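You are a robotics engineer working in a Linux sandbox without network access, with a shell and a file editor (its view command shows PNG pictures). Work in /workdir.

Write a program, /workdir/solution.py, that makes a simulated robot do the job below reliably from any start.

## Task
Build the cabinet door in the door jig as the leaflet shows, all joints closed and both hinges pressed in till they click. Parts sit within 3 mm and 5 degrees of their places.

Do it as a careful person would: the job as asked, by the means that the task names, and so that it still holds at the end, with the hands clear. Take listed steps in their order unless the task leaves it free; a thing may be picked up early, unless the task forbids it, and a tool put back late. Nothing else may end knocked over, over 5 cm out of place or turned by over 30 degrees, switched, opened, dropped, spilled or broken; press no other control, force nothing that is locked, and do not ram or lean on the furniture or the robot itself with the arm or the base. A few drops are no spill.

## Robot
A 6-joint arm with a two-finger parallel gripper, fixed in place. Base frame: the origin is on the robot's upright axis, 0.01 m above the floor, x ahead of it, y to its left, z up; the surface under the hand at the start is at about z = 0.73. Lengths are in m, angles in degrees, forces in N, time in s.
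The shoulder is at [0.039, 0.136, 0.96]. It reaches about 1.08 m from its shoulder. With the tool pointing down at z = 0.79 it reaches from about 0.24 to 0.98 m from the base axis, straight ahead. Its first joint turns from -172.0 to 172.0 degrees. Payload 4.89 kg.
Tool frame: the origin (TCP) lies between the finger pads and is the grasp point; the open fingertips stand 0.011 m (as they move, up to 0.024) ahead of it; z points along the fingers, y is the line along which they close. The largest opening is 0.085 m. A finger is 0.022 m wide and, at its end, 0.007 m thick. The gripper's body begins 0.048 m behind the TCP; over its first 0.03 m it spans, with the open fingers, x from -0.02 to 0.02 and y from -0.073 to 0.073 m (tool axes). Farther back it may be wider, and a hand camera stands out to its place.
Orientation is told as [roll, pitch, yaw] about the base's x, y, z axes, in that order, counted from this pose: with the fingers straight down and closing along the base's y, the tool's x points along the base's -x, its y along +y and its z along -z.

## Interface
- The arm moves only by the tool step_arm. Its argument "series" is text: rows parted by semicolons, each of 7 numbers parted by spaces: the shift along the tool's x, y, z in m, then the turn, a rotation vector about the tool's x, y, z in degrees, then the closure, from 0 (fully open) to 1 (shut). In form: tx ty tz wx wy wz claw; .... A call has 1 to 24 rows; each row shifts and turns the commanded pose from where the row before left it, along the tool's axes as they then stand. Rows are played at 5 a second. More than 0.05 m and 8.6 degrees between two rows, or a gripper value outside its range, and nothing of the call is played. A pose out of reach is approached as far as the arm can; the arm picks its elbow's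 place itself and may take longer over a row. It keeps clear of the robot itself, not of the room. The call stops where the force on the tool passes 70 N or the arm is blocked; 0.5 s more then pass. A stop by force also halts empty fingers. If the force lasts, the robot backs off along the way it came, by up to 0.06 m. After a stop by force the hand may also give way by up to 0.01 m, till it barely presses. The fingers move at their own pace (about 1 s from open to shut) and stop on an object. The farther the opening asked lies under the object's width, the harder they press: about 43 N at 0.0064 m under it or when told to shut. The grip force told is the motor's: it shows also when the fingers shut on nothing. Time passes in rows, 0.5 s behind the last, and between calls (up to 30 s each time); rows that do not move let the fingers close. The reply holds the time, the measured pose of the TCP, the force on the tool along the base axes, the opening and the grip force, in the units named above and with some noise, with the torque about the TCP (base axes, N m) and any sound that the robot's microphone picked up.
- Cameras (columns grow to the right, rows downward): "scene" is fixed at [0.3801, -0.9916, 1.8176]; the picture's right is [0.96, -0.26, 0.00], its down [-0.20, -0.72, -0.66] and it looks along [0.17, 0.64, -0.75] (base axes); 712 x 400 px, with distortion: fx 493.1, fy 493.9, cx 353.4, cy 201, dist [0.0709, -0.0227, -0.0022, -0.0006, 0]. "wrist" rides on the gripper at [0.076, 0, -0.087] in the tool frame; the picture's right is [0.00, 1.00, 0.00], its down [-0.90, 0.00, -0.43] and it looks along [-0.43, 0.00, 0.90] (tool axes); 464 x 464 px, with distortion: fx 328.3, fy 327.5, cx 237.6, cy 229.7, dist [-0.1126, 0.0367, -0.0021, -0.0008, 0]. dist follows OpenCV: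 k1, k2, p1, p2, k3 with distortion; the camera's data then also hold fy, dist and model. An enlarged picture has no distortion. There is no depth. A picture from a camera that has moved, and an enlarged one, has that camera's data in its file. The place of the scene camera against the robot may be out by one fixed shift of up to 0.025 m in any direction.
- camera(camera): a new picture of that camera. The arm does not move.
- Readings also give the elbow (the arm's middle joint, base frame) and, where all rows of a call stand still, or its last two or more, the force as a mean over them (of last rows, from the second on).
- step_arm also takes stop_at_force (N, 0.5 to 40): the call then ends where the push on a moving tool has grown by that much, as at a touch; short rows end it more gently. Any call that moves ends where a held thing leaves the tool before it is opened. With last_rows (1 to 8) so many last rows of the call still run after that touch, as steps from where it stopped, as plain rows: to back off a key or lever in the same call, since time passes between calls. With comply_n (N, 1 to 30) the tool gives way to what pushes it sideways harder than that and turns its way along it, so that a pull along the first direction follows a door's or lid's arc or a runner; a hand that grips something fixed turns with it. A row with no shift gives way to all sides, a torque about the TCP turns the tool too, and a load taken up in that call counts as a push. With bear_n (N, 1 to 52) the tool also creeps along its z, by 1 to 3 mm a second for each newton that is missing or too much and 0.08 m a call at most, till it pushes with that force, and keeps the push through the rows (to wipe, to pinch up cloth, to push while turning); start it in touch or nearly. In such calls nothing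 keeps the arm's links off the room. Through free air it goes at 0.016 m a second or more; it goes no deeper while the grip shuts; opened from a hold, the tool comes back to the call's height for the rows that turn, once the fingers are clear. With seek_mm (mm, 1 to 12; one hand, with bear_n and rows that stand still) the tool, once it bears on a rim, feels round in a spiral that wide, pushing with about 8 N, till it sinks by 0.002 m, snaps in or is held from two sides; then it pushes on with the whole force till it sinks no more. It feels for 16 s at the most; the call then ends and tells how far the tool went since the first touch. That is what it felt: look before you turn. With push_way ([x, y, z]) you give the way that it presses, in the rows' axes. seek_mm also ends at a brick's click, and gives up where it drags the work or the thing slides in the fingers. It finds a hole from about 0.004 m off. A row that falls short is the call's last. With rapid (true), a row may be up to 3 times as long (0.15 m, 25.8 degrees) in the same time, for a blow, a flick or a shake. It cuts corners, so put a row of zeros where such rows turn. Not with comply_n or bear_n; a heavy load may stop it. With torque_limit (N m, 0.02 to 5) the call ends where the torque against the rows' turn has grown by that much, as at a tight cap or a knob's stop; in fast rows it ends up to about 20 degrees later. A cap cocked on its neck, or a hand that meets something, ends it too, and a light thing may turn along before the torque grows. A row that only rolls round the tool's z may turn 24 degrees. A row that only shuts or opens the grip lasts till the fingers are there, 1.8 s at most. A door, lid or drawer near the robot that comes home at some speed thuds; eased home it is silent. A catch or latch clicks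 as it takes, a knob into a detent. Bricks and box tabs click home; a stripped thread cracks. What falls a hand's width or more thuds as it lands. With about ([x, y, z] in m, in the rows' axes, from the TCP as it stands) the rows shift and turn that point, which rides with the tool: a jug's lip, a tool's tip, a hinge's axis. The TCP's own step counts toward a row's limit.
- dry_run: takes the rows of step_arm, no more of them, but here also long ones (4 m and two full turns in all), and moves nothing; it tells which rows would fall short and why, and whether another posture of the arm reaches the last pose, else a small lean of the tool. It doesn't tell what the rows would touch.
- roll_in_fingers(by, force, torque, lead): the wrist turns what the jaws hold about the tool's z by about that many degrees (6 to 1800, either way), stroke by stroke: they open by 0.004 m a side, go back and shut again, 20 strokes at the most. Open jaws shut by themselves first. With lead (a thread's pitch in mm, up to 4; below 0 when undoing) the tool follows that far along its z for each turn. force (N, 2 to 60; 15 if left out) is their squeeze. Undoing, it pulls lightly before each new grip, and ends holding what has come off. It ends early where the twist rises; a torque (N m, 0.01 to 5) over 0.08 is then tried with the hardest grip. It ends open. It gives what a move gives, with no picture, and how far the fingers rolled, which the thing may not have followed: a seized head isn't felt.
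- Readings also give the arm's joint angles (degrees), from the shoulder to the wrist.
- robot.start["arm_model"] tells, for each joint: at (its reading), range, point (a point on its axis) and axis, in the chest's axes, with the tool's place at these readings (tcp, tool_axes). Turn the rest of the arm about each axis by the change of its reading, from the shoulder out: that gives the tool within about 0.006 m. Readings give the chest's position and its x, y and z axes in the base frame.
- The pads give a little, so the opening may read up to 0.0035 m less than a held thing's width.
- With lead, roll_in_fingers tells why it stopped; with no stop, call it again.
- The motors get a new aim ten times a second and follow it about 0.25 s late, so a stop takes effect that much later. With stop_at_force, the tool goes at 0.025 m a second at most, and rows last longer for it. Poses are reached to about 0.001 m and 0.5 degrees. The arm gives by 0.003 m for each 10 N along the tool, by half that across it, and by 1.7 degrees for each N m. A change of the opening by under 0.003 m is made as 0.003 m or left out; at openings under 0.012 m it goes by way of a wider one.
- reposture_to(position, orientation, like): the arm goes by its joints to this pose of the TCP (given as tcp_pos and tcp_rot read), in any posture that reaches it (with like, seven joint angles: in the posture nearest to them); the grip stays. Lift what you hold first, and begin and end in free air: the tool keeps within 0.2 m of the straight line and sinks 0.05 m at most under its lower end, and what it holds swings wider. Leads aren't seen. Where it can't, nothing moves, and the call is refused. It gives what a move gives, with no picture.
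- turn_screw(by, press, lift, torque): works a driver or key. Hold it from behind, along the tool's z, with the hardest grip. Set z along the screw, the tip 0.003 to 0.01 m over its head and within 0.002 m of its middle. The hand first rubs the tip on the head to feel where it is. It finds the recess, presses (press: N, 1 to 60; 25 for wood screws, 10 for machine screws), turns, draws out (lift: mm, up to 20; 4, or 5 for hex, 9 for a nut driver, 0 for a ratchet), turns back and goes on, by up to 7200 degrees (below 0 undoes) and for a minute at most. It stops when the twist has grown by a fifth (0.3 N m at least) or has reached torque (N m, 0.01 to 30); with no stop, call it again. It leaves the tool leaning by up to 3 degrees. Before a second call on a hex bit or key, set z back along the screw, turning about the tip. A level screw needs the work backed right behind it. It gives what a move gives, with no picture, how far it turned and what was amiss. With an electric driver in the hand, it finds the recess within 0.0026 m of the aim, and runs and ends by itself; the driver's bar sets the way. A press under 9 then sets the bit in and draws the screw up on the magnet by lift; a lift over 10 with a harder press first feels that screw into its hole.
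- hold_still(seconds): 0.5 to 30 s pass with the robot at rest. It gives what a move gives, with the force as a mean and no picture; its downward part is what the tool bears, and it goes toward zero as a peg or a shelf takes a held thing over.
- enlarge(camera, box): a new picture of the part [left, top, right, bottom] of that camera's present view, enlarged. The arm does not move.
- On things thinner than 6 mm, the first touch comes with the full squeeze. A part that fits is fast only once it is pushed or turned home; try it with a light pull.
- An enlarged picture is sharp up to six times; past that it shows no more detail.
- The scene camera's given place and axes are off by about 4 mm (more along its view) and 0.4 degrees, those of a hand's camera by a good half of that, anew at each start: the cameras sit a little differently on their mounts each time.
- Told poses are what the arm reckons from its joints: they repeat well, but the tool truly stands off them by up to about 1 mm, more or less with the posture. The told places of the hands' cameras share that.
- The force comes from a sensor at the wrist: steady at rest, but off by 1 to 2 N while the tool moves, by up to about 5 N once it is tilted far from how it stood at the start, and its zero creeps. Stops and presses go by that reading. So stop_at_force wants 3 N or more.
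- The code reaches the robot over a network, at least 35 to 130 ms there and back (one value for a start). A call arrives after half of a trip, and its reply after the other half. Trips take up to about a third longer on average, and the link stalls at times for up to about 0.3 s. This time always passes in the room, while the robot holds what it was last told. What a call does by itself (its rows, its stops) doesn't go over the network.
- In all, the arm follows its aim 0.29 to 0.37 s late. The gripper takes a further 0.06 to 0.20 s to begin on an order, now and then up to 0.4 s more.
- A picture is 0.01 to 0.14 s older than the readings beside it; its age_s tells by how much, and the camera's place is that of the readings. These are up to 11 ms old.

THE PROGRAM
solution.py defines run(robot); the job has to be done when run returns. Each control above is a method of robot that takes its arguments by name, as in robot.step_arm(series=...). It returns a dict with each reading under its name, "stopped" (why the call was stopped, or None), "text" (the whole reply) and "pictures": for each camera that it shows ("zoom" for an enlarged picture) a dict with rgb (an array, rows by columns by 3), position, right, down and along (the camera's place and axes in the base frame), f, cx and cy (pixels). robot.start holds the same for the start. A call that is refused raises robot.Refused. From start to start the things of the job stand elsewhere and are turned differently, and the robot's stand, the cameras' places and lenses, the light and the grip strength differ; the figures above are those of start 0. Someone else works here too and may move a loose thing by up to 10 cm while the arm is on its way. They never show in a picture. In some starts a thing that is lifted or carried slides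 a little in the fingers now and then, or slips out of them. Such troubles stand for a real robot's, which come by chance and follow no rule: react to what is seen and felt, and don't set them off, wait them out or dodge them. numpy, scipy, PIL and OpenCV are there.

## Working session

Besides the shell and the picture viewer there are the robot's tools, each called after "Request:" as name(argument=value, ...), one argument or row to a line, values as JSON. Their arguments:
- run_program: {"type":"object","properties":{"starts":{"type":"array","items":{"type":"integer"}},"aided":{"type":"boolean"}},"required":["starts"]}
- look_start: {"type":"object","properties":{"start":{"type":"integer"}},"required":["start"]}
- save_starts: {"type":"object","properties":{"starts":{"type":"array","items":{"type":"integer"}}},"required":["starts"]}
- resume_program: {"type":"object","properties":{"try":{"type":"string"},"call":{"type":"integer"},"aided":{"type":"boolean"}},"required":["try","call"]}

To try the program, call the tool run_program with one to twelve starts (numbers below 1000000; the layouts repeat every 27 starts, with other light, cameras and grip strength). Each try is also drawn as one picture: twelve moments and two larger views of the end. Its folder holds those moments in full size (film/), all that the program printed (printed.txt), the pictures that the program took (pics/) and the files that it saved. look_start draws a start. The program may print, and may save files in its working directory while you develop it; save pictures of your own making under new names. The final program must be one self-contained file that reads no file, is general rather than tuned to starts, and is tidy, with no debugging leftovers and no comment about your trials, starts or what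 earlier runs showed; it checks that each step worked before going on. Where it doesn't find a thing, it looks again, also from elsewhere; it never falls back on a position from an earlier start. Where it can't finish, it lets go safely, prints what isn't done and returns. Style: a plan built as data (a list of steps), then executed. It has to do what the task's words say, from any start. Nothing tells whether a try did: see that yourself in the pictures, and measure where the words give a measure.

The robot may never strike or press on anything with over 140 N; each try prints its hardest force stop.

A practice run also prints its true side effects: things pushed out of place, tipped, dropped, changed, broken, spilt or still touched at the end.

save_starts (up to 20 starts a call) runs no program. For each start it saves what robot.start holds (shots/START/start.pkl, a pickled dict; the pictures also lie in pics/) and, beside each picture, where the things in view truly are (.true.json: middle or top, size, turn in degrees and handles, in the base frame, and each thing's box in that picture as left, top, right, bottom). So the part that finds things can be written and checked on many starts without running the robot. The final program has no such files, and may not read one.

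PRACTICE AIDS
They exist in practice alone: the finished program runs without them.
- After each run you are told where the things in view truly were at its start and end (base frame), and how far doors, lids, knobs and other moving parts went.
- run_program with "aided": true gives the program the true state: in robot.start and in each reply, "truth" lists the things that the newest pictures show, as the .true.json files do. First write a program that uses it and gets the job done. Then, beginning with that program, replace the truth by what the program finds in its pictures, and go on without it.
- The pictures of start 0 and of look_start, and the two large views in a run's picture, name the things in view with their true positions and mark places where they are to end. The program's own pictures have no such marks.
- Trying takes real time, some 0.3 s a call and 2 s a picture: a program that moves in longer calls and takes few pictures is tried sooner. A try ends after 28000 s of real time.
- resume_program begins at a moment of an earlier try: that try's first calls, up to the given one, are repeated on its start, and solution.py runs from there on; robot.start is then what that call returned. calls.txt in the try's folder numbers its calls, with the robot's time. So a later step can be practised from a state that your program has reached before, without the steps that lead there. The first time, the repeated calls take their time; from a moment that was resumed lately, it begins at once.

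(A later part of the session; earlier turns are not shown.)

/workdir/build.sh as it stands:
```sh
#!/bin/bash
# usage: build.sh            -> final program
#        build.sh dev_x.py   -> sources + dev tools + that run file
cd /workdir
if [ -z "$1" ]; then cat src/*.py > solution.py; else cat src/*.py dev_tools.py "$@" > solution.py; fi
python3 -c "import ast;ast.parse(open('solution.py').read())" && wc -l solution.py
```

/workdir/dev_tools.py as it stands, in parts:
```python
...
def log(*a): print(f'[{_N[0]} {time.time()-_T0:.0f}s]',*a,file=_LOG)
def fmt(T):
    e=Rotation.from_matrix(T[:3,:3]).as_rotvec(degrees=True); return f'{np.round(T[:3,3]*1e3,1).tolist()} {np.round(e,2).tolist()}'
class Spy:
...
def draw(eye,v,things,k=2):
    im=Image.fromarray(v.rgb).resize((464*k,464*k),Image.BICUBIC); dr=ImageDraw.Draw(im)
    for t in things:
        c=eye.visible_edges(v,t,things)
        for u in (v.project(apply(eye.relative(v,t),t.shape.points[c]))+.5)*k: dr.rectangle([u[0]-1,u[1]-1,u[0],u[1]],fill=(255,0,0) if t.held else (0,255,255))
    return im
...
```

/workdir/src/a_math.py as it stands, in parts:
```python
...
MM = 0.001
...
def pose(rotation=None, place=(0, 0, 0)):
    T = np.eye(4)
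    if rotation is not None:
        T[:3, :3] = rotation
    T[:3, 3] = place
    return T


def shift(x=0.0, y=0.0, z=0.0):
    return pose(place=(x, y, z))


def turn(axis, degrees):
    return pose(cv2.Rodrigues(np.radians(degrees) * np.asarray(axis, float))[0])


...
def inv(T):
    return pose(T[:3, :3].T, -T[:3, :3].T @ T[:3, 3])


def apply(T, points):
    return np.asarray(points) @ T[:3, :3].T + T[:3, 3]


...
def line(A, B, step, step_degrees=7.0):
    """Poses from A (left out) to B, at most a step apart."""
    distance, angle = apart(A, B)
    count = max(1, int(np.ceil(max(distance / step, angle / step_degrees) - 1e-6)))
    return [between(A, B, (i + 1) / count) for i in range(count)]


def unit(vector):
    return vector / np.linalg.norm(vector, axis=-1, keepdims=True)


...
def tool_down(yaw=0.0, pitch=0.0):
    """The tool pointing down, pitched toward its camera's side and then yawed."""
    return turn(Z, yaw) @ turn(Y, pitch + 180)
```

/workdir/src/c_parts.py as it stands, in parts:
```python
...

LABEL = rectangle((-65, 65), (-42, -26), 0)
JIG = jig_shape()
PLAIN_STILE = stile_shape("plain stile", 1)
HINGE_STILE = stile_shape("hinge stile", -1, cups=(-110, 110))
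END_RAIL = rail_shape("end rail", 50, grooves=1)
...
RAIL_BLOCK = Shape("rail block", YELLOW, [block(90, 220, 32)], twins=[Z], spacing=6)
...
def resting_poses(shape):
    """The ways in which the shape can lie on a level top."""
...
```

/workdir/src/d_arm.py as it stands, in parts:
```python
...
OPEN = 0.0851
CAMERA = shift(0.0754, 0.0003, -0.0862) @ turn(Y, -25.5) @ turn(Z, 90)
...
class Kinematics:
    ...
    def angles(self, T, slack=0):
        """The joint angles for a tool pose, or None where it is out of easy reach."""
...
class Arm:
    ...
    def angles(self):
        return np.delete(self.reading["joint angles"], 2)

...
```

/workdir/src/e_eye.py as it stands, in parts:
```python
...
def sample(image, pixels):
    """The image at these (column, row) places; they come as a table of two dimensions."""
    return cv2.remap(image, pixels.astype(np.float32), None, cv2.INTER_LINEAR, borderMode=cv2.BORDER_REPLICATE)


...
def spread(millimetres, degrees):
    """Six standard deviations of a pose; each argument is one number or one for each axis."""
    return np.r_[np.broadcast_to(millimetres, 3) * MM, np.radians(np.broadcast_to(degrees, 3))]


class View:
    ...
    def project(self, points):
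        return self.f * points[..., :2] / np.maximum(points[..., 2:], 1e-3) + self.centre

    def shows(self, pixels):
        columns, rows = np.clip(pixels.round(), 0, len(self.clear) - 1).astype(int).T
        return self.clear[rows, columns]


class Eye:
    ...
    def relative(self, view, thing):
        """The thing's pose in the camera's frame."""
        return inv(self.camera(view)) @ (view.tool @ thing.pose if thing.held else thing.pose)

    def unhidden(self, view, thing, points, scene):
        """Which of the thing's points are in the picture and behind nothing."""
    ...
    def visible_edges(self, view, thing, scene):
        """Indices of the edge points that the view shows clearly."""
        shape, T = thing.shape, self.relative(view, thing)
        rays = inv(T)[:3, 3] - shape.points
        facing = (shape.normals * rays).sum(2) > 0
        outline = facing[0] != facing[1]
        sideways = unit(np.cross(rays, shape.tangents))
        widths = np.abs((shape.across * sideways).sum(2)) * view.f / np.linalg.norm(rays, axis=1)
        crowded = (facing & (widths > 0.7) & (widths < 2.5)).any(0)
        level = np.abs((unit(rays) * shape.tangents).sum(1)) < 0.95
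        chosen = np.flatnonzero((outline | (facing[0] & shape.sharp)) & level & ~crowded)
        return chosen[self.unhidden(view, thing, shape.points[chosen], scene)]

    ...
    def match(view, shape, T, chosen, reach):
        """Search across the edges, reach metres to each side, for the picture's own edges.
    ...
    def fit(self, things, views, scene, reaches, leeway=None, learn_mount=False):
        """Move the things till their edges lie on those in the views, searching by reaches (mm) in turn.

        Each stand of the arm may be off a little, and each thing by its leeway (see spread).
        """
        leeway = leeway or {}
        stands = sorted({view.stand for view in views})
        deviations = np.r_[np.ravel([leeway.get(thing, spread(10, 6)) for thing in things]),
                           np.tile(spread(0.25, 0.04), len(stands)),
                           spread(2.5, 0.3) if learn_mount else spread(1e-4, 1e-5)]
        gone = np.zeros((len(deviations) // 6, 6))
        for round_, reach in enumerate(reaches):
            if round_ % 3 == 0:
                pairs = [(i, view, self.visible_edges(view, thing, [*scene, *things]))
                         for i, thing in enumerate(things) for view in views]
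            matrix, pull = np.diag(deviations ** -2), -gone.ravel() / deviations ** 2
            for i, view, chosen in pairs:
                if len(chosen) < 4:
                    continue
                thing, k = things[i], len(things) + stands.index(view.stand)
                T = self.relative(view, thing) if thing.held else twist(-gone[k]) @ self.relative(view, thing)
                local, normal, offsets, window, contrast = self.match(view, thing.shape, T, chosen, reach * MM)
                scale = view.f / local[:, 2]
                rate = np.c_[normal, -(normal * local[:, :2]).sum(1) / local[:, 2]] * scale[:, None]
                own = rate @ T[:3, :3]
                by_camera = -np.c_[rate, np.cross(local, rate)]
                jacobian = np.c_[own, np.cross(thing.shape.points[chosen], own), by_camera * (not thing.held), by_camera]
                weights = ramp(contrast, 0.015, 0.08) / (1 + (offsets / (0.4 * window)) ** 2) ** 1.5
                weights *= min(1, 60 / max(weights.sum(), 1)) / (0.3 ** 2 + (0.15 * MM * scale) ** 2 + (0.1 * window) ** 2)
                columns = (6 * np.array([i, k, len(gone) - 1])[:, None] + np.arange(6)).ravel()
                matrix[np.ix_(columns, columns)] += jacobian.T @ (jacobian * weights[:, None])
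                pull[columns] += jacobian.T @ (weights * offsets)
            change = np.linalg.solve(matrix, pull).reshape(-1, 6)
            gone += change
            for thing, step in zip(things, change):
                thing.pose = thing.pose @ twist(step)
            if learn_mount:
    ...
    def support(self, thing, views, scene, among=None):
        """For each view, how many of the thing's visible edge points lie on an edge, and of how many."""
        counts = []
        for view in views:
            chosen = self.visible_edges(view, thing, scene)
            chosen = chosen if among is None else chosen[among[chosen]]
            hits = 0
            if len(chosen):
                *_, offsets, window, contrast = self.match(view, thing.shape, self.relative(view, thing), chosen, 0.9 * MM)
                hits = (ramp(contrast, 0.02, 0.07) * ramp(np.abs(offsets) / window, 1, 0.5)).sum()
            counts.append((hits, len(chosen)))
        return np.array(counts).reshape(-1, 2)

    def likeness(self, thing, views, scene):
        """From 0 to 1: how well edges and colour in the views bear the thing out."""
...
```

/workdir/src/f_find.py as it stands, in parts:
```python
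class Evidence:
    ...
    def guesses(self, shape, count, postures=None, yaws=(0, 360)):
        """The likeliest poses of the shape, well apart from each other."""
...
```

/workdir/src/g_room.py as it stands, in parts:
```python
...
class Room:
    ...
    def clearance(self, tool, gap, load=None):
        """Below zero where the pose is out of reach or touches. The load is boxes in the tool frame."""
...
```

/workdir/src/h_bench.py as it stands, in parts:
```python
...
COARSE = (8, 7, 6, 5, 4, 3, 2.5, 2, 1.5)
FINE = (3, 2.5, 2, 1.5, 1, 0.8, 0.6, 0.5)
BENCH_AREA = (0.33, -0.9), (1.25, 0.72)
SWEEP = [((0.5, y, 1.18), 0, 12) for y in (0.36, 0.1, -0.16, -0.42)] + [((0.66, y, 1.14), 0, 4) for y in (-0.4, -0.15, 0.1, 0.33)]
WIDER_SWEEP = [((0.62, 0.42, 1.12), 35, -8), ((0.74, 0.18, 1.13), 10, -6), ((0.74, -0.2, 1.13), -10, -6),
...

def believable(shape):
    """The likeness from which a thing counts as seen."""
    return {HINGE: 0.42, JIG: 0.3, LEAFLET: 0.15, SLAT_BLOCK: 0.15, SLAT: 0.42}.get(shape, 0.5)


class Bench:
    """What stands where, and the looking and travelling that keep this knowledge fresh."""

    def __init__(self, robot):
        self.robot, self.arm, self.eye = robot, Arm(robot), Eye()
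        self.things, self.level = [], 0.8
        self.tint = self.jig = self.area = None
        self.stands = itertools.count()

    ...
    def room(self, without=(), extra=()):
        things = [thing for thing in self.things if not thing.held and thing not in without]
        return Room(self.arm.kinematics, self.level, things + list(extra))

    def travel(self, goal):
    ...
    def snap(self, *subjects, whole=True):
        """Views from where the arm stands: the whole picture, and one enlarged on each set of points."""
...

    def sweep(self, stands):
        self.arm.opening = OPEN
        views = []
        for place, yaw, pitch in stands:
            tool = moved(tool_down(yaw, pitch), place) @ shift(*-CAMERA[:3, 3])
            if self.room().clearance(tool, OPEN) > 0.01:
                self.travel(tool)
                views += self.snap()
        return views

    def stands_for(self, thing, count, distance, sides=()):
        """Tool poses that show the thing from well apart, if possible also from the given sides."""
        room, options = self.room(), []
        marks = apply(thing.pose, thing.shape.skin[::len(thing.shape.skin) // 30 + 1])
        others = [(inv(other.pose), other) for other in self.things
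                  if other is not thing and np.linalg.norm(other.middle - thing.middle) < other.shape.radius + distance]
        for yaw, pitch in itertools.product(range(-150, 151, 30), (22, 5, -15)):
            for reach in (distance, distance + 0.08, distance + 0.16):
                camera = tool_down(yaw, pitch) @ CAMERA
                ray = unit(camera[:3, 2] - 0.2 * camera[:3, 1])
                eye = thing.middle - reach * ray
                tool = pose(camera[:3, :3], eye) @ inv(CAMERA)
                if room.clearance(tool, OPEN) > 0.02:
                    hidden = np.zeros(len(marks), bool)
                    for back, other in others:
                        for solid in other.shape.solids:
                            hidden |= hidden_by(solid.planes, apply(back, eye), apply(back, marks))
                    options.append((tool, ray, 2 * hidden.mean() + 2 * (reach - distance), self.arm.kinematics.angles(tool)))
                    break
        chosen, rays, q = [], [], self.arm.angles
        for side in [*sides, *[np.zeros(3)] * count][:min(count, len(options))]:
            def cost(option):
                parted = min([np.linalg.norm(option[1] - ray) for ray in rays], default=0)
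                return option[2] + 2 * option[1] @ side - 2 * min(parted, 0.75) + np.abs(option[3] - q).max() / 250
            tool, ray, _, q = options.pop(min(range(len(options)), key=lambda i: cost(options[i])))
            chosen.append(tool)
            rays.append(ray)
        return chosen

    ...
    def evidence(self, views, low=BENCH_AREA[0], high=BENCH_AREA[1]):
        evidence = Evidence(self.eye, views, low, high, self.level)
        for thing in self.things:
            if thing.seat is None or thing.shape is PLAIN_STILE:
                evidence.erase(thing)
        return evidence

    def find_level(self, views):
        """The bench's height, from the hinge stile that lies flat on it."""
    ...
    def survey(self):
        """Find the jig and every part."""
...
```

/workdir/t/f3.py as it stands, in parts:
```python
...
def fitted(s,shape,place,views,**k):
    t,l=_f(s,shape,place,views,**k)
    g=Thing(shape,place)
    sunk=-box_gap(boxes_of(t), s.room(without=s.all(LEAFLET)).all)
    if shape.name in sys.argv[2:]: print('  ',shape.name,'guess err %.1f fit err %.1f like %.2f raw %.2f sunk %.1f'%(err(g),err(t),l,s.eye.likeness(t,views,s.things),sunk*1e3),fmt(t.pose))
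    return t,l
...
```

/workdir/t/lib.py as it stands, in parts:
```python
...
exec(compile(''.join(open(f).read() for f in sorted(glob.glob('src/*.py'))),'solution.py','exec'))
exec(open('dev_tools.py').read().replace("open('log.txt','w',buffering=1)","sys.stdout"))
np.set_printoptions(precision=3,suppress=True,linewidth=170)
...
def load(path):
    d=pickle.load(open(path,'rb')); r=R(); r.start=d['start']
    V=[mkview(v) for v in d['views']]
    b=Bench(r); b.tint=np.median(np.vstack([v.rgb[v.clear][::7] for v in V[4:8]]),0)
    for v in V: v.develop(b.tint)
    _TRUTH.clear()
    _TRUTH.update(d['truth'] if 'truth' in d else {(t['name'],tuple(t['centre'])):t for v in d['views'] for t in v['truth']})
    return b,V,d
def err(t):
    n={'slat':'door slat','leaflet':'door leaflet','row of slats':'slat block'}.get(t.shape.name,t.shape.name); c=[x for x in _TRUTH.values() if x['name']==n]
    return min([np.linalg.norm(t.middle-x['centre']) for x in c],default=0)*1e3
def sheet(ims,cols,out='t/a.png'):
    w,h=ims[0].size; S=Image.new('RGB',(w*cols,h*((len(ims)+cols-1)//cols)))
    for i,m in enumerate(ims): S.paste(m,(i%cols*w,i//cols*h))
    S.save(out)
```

View /workdir/t/a.png

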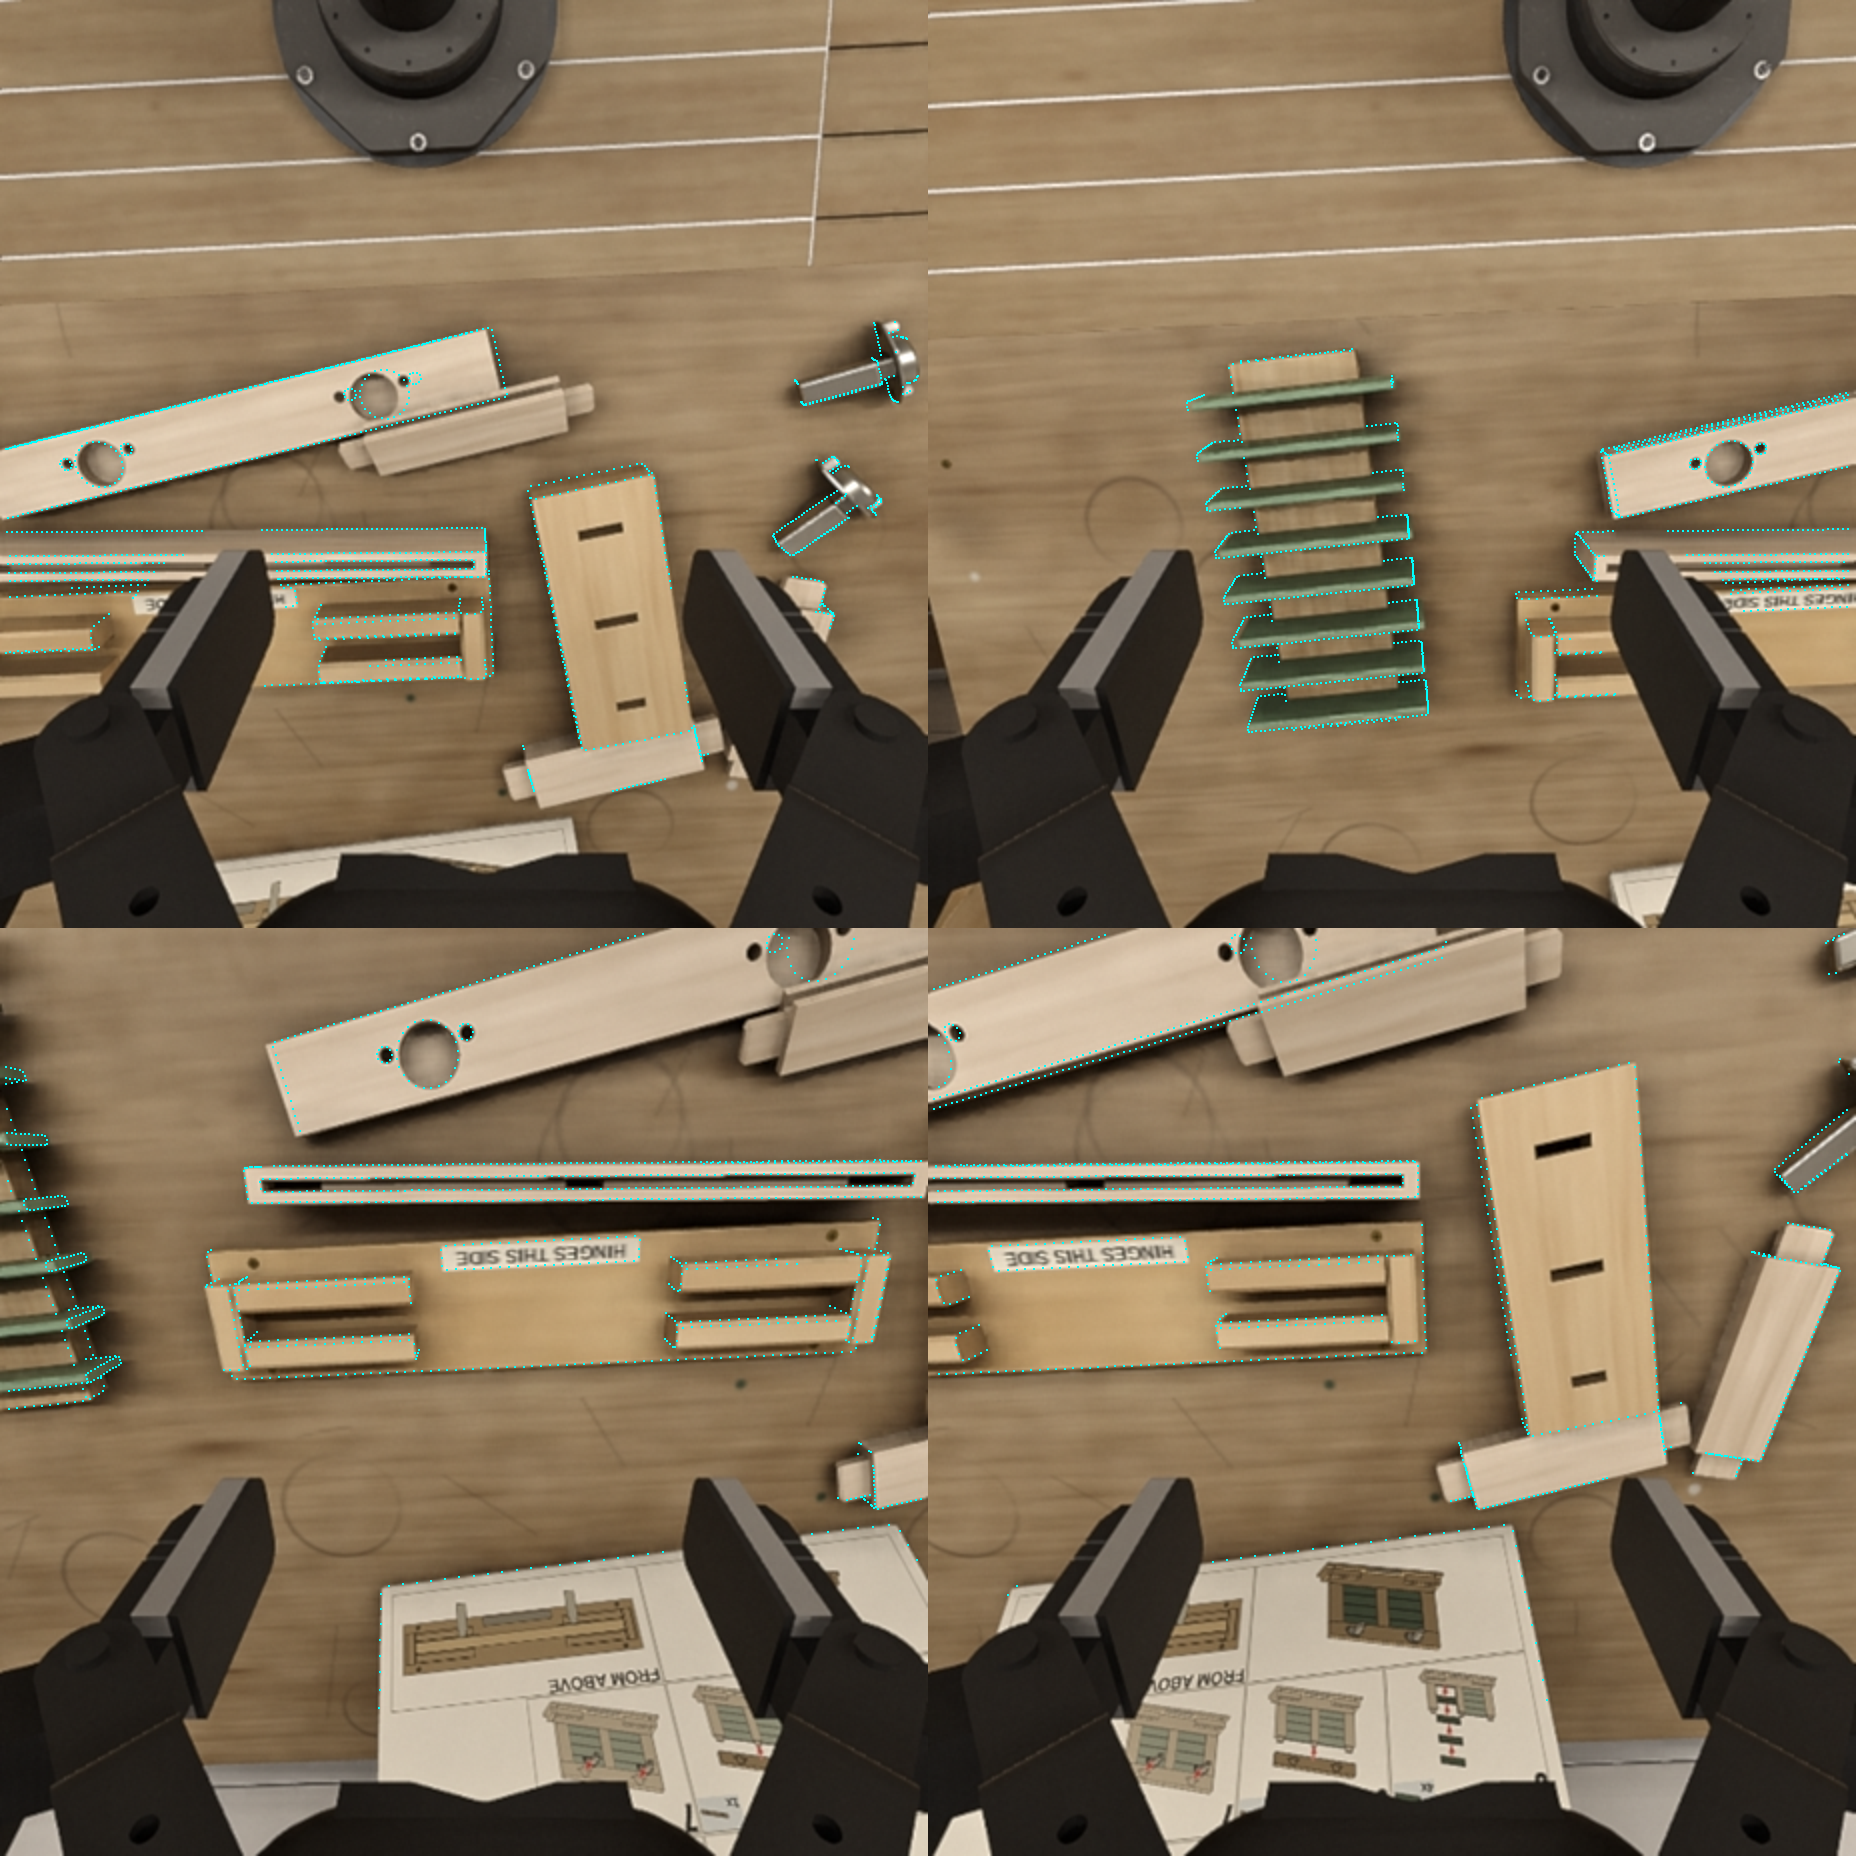

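```bash
cd /workdir && cat > t/cups.py <<'EOF'
exec(open('/workdir/t/lib.py').read())
ims=[]
for s in (0,1,4,5,7,11):
    b,V,d=load(f'runs/008_start{s}/survey.pkl')
    t=[x for x in _TRUTH.values() if x['name']=='hinge stile'][0]
    T=shift(*t['centre'])@turn(Z,t['yaw'])@shift(z=.0095)
    xs=np.arange(-210,210,.25)*MM; ys=np.arange(-32,32,.25)*MM
    P=np.stack(np.meshgrid(xs,ys),-1); P=np.dstack([P,0*P[...,0]])
    best=max(V,key=lambda v:v.shows(v.project(apply(inv(v.told)@T,P[::20,::20].reshape(-1,3)))).mean())
    im=sample(best.rgb,best.project(apply(inv(best.told)@T,P)))
    im=Image.fromarray(im); dr=ImageDraw.Draw(im)
    for x in (-195,-110,-105,105,110,195): dr.line([(x+210)*4,0,(x+210)*4,256],fill=(255,0,0) if abs(x)!=105 else (0,0,255))
    dr.text((2,2),str(s)); ims.append(im)
sheet(ims,1)
EOF
python3 t/cups.py
```

```text
(no output)
```

View /workdir/t/a.png

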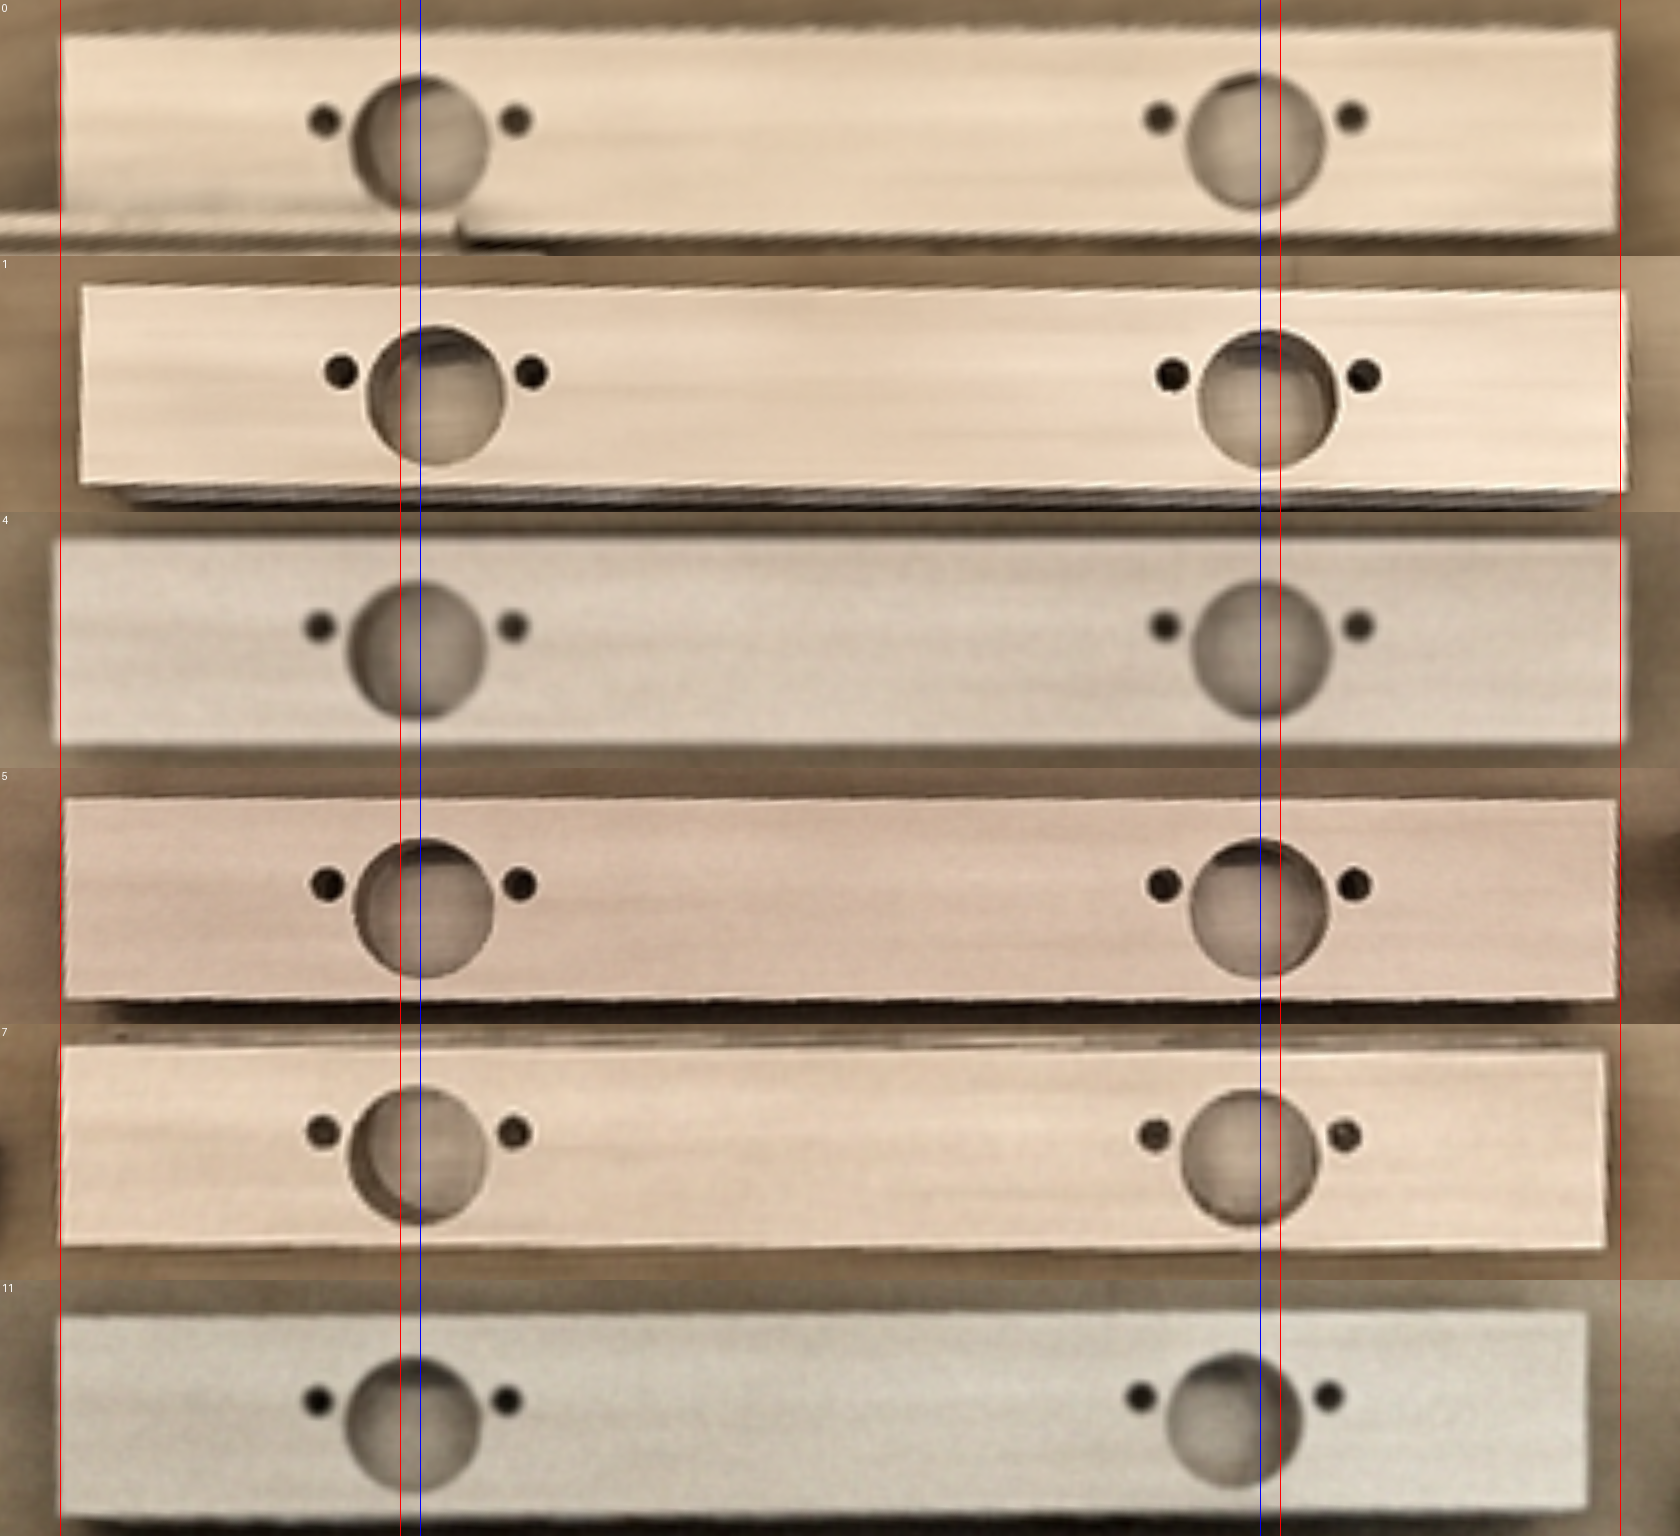

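```bash
cd /workdir && python3 - <<'EOF'
import re
p='src/c_parts.py'; s=open(p).read()
s=s.replace('cups=(-110, 110)','cups=CUPS').replace('LABEL = rect','CUPS = (-105, 105)\nLABEL = rect'); open(p,'w').write(s)
p='src/e_eye.py'; s=open(p).read()
s=s.replace('''        """Indices of the edge points that the view shows clearly."""''','''        """Indices of the edge points that the view shows, and which of them lie close beside another edge."""''')
s=s.replace('''& level & ~crowded)
        return chosen[self.unhidden(view, thing, shape.points[chosen], scene)]''','''& level)
        chosen = chosen[self.unhidden(view, thing, shape.points[chosen], scene)]
        return chosen, crowded[chosen]''')
s=s.replace('pairs = [(i, view, self.visible_edges(','pairs = [(i, view, *self.visible_edges(').replace('for i, view, chosen in pairs:','for i, view, chosen, crowded in pairs:')
s=s.replace('''                weights *= min(1, 60 / max(weights.sum(), 1)) / (0.3 ** 2 + (0.15 * MM * scale) ** 2 + (0.1 * window) ** 2)''',
'''                variance = 0.3 ** 2 + crowded + (0.15 * MM * scale) ** 2 + (0.1 * window) ** 2
                weights *= min(1, 60 / max(weights.sum(), 1)) / variance''')
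s=s.replace('chosen = self.visible_edges(view, thing, scene)\n','chosen, _ = self.visible_edges(view, thing, scene)\n')
s=s.replace('spread(2.5, 0.3) if learn_mount','spread((2.5, 2.5, 6), 0.3) if learn_mount')
open(p,'w').write(s)
p='dev_tools.py'; s=open(p).read()
s=s.replace('c=eye.visible_edges(v,t,things)','c,_=eye.visible_edges(v,t,things)'); open(p,'w').write(s)
EOF
cat > t/foc.py <<'EOF'
exec(open('/workdir/t/lib.py').read())
for s in map(int,sys.argv[1:]):
    b,V,d=load(f'runs/008_start{s}/survey.pkl')
    b.find_level(V[:8]); ev=b.evidence(V[:8])
    for sh in (HINGE_STILE,PLAIN_STILE,RAIL_BLOCK):
        t=max([b.fitted(sh,T,V[:8]) for T in ev.guesses(sh,4,resting_poses(sh)[:1])],key=lambda p:b.eye.likeness(p[0],V[:8],[]))[0]; b.things.append(t)
    f0=V[0].f
    b.eye.fit(b.things,V,[],COARSE+COARSE,learn_mount=True)
    for k in (.985,.99,.995,1,1.005,1.01,1.015):
        for v in V: v.f=f0*k
        b.eye.fit(b.things,V,[],COARSE[3:]+FINE[3:],learn_mount=True)
        o=[]
        for t in b.things:
            for v in V:
                c,cr=b.eye.visible_edges(v,t,b.things); c=c[~cr]
                if len(c)>3:
                    *_,off,w,con=b.eye.match(v,t.shape,b.eye.relative(v,t),c,1.5*MM); o+=list(np.abs(off[con>.05]))
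        print(s,k,'med %.3f'%np.median(o),fmt(b.eye.mount),[round(err(t),1) for t in b.things])
EOF
(python3 t/foc.py 0 4 > t/o1.txt &  python3 t/foc.py 11 7 > t/o2.txt; wait); cat t/o1.txt t/o2.txt | sed 's/np.float64//g'
```

```text
0 0.985 med 0.226 [-1.2, 0.6, 2.3] [0.18, 0.03, -0.02] [(1.2), (1.9), (1.6)]
0 0.99 med 0.222 [-1.2, 0.4, 0.8] [0.14, 0.04, -0.01] [(0.9), (1.7), (1.4)]
0 0.995 med 0.223 [-1.2, 0.1, -0.6] [0.11, 0.04, -0.01] [(0.7), (1.6), (1.1)]
0 1 med 0.222 [-1.3, -0.1, -2.1] [0.07, 0.04, -0.0] [(0.5), (1.5), (0.8)]
0 1.005 med 0.231 [-1.3, -0.4, -3.6] [0.04, 0.05, 0.0] [(0.4), (1.4), (0.6)]
0 1.01 med 0.245 [-1.3, -0.6, -5.1] [0.01, 0.05, 0.01] [(0.5), (1.3), (0.5)]
0 1.015 med 0.264 [-1.3, -0.8, -6.6] [-0.02, 0.06, 0.02] [(0.7), (1.3), (0.7)]
4 0.985 med 0.290 [0.9, 0.2, 8.5] [-0.06, -0.11, -0.1] [(1.0), (0.7), (0.9)]
4 0.99 med 0.296 [0.8, -0.1, 7.0] [-0.1, -0.08, -0.09] [(0.9), (0.4), (0.7)]
4 0.995 med 0.292 [0.8, -0.4, 5.6] [-0.14, -0.08, -0.09] [(1.0), (0.3), (0.5)]
4 1 med 0.294 [0.8, -0.7, 4.1] [-0.18, -0.08, -0.08] [(1.2), (0.3), (0.6)]
4 1.005 med 0.300 [0.8, -1.0, 2.7] [-0.22, -0.08, -0.08] [(1.4), (0.4), (0.9)]
4 1.01 med 0.303 [0.7, -1.3, 1.1] [-0.27, -0.07, -0.07] [(1.5), (0.6), (1.1)]
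4 1.015 med 0.308 [0.7, -1.7, -0.4] [-0.33, -0.06, -0.07] [(1.7), (0.7), (1.3)]
11 0.985 med 0.271 [-0.1, 0.3, -2.3] [-0.14, -0.31, 0.07] [(1.1), (1.1), (1.2)]
11 0.99 med 0.260 [-0.1, 0.1, -3.9] [-0.17, -0.3, 0.07] [(1.0), (1.0), (1.0)]
11 0.995 med 0.255 [-0.1, -0.1, -5.4] [-0.2, -0.3, 0.07] [(1.0), (1.0), (0.8)]
11 1 med 0.253 [-0.1, -0.3, -7.0] [-0.23, -0.29, 0.07] [(1.0), (0.9), (0.6)]
11 1.005 med 0.260 [-0.2, -0.6, -8.5] [-0.26, -0.28, 0.07] [(1.1), (0.8), (0.5)]
11 1.01 med 0.267 [-0.2, -0.8, -10.1] [-0.29, -0.27, 0.07] [(1.2), (0.7), (0.4)]
11 1.015 med 0.273 [-0.3, -1.0, -11.7] [-0.33, -0.26, 0.07] [(1.3), (0.7), (0.5)]
7 0.985 med 0.159 [-1.4, 1.0, 0.7] [0.18, -0.17, -0.16] [(1.5), (1.2), (3.8)]
7 0.99 med 0.138 [-1.1, 0.5, -0.7] [0.08, -0.19, -0.15] [(1.2), (1.3), (1.9)]
7 0.995 med 0.137 [-1.2, 0.2, -2.2] [0.04, -0.18, -0.15] [(1.2), (1.5), (2.0)]
7 1 med 0.142 [-1.1, -0.1, -3.8] [-0.01, -0.18, -0.14] [(1.3), (1.7), (2.1)]
7 1.005 med 0.152 [-1.1, -0.4, -5.3] [-0.05, -0.17, -0.13] [(1.3), (1.8), (2.2)]
7 1.01 med 0.161 [-1.1, -0.6, -7.0] [-0.09, -0.17, -0.13] [(1.4), (1.9), (2.3)]
7 1.015 med 0.172 [-1.1, -0.9, -8.8] [-0.14, -0.17, -0.13] [(1.3), (1.9), (2.3)]
```

```bash
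cd /workdir && python3 - <<'EOF'
p='src/h_bench.py'; s=open(p).read()
a=s.index('SWEEP = [((0.5'); e=s.index('def believable')
s=s[:a]+'''SWEEP = ([(0.66, y, 0, 8) for y in (0.34, 0.08, -0.18, -0.44)] + [(0.88, y, 0, -3) for y in (-0.44, -0.18, 0.08, 0.34)]
         + [(0.73, y, 75, -8) for y in (0.38, 0.16, -0.06, -0.3)] + [(0.73, y, -85, -8) for y in (-0.5, -0.26, -0.02, 0.22)]
         + [(0.68, y, -160, -8) for y in (0.1, -0.14)])


'''+s[e:]
a=s.index('    def sweep(self'); e=s.index('    def stands_for')
s=s[:a]+'''    def sweep(self, turned=0):
        """Views of the whole bench from high above."""
        self.arm.opening = OPEN
        views = []
        for x, y, yaw, pitch in SWEEP:
            tool = gazing((x, y, 0.74), 0.43, yaw + turned, pitch)
            if self.room().clearance(tool, OPEN) > 0.01:
                self.travel(tool)
                views += self.snap()
        return views

'''+s[e:]
s=s.replace('''class Bench:''','''def gazing(point, distance, yaw, pitch):
    """The tool pose that has the point amid the part of the picture that the fingers leave free."""
    camera = tool_down(yaw, pitch) @ CAMERA
    ray = unit(camera[:3, 2] - 0.2 * camera[:3, 1])
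    return pose(camera[:3, :3], point - distance * ray) @ inv(CAMERA)


class Bench:''')
s=s.replace('''                camera = tool_down(yaw, pitch) @ CAMERA
                ray = unit(camera[:3, 2] - 0.2 * camera[:3, 1])
                eye = thing.middle - reach * ray
                tool = pose(camera[:3, :3], eye) @ inv(CAMERA)
''','''                tool = gazing(thing.middle, reach, yaw, pitch)
                eye = (tool @ CAMERA)[:3, 3]
                ray = unit(thing.middle - eye)
''')
open(p,'w').write(s)
EOF
cat > dev_sweep.py <<'EOF'
def run(robot):
    b=Bench(Spy(robot))
    try: b.sweep()
    except Exception: log(traceback.format_exc()); print('ERR')
    pickle.dump(dict(views=_VIEWS,start=robot.start,truth=_TRUTH),open('survey.pkl','wb'))
EOF
cat > t/x.py <<'EOF'
exec(open('/workdir/t/lib.py').read())
b,V,d=load('runs/009_start0/survey.pkl')
print(d['start']['arm_model']['range'])
for x,y,yaw,p in SWEEP:
    T=gazing((x,y,.74),.43,yaw,p); print(T[:3,3],b.arm.kinematics.angles(T),round(b.room().clearance(T,OPEN),3))
EOF
python3 t/x.py; ./build.sh dev_sweep.py
```

```text
[[-170.0, 170.0], [-95.0, 112.0], [0.0, 0.0], [2.0, 164.0], [-66.0, 273.0], [-170.0, 170.0], [-175.0, 175.0]]
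[0.676 0.34  1.072] [17.062 32.781 56.149 81.278 87.66  16.905] 0.05
[0.676 0.08  1.072] [-4.818 20.87  73.801 86.7   90.67  -4.771] 0.05
[ 0.676 -0.18   1.072] [-26.958  23.705  70.009  86.574  93.617 -26.733] 0.05
[ 0.676 -0.44   1.072] [-43.935  42.108  41.14   77.469  95.541 -43.655] 0.05
[ 0.833 -0.44   1.069] None -1.0
[ 0.833 -0.18   1.069] [-23.22   40.965  45.432  89.154  88.818 -23.192] 0.05
[0.833 0.08  1.069] [-4.113 37.849 50.754 91.595 89.785 -4.107] 0.05
[0.833 0.34  1.069] [14.817 53.271 23.283 79.455 90.767 14.797] 0.05
[0.711 0.307 1.063] [ 12.061  27.392  68.575  99.626  82.881 -62.712] 0.05
[0.711 0.087 1.063] [ -7.177  19.637  79.052  99.785  82.075 -82.101] 0.05
[ 0.711 -0.133  1.063] [ -26.136   22.186   74.825   95.457   82.152 -101.242] 0.05
[ 0.711 -0.373  1.063] [ -42.453   37.051   51.452   84.796   82.906 -117.683] 0.05
[ 0.723 -0.425  1.063] [-40.691  38.431  51.562  95.736  95.579  44.029] 0.05
[ 0.723 -0.185  1.063] [-24.294  24.398  73.067 101.399  96.971  60.466] 0.05
[0.723 0.055 1.063] [-3.929 22.705 74.81  98.765 97.902 80.985] 0.05
[0.723 0.295 1.063] [ 16.018  33.337  58.039  89.837  97.852 101.124] 0.05
[0.751 0.126 1.063] [  0.292  33.151  56.811  82.425  92.69  160.47 ] 0.05
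[ 0.751 -0.114  1.063] [-18.633  32.176  58.678  84.589  94.985 141.64 ] 0.05
1192 solution.py
```

```bash
cd /workdir && sed -i 's/(0.88, y, 0, -3)/(0.88, y, 0, -9)/' src/h_bench.py && python3 t/x.py | sed -n 6,9p && ./build.sh dev_sweep.py
```

```text
[ 0.799 -0.44   1.062] [-41.454  51.046  29.854  87.67   84.056 -41.102] 0.05
[ 0.799 -0.18   1.062] [-25.098  31.472  63.753 103.387  86.195 -24.826] 0.05
[0.799 0.08  1.062] [ -4.465  28.783  68.118 105.875  89.302  -4.41 ] 0.05
[0.799 0.34  1.062] [15.951 40.566 48.984 98.209 92.464 15.764] 0.05
1192 solution.py
```

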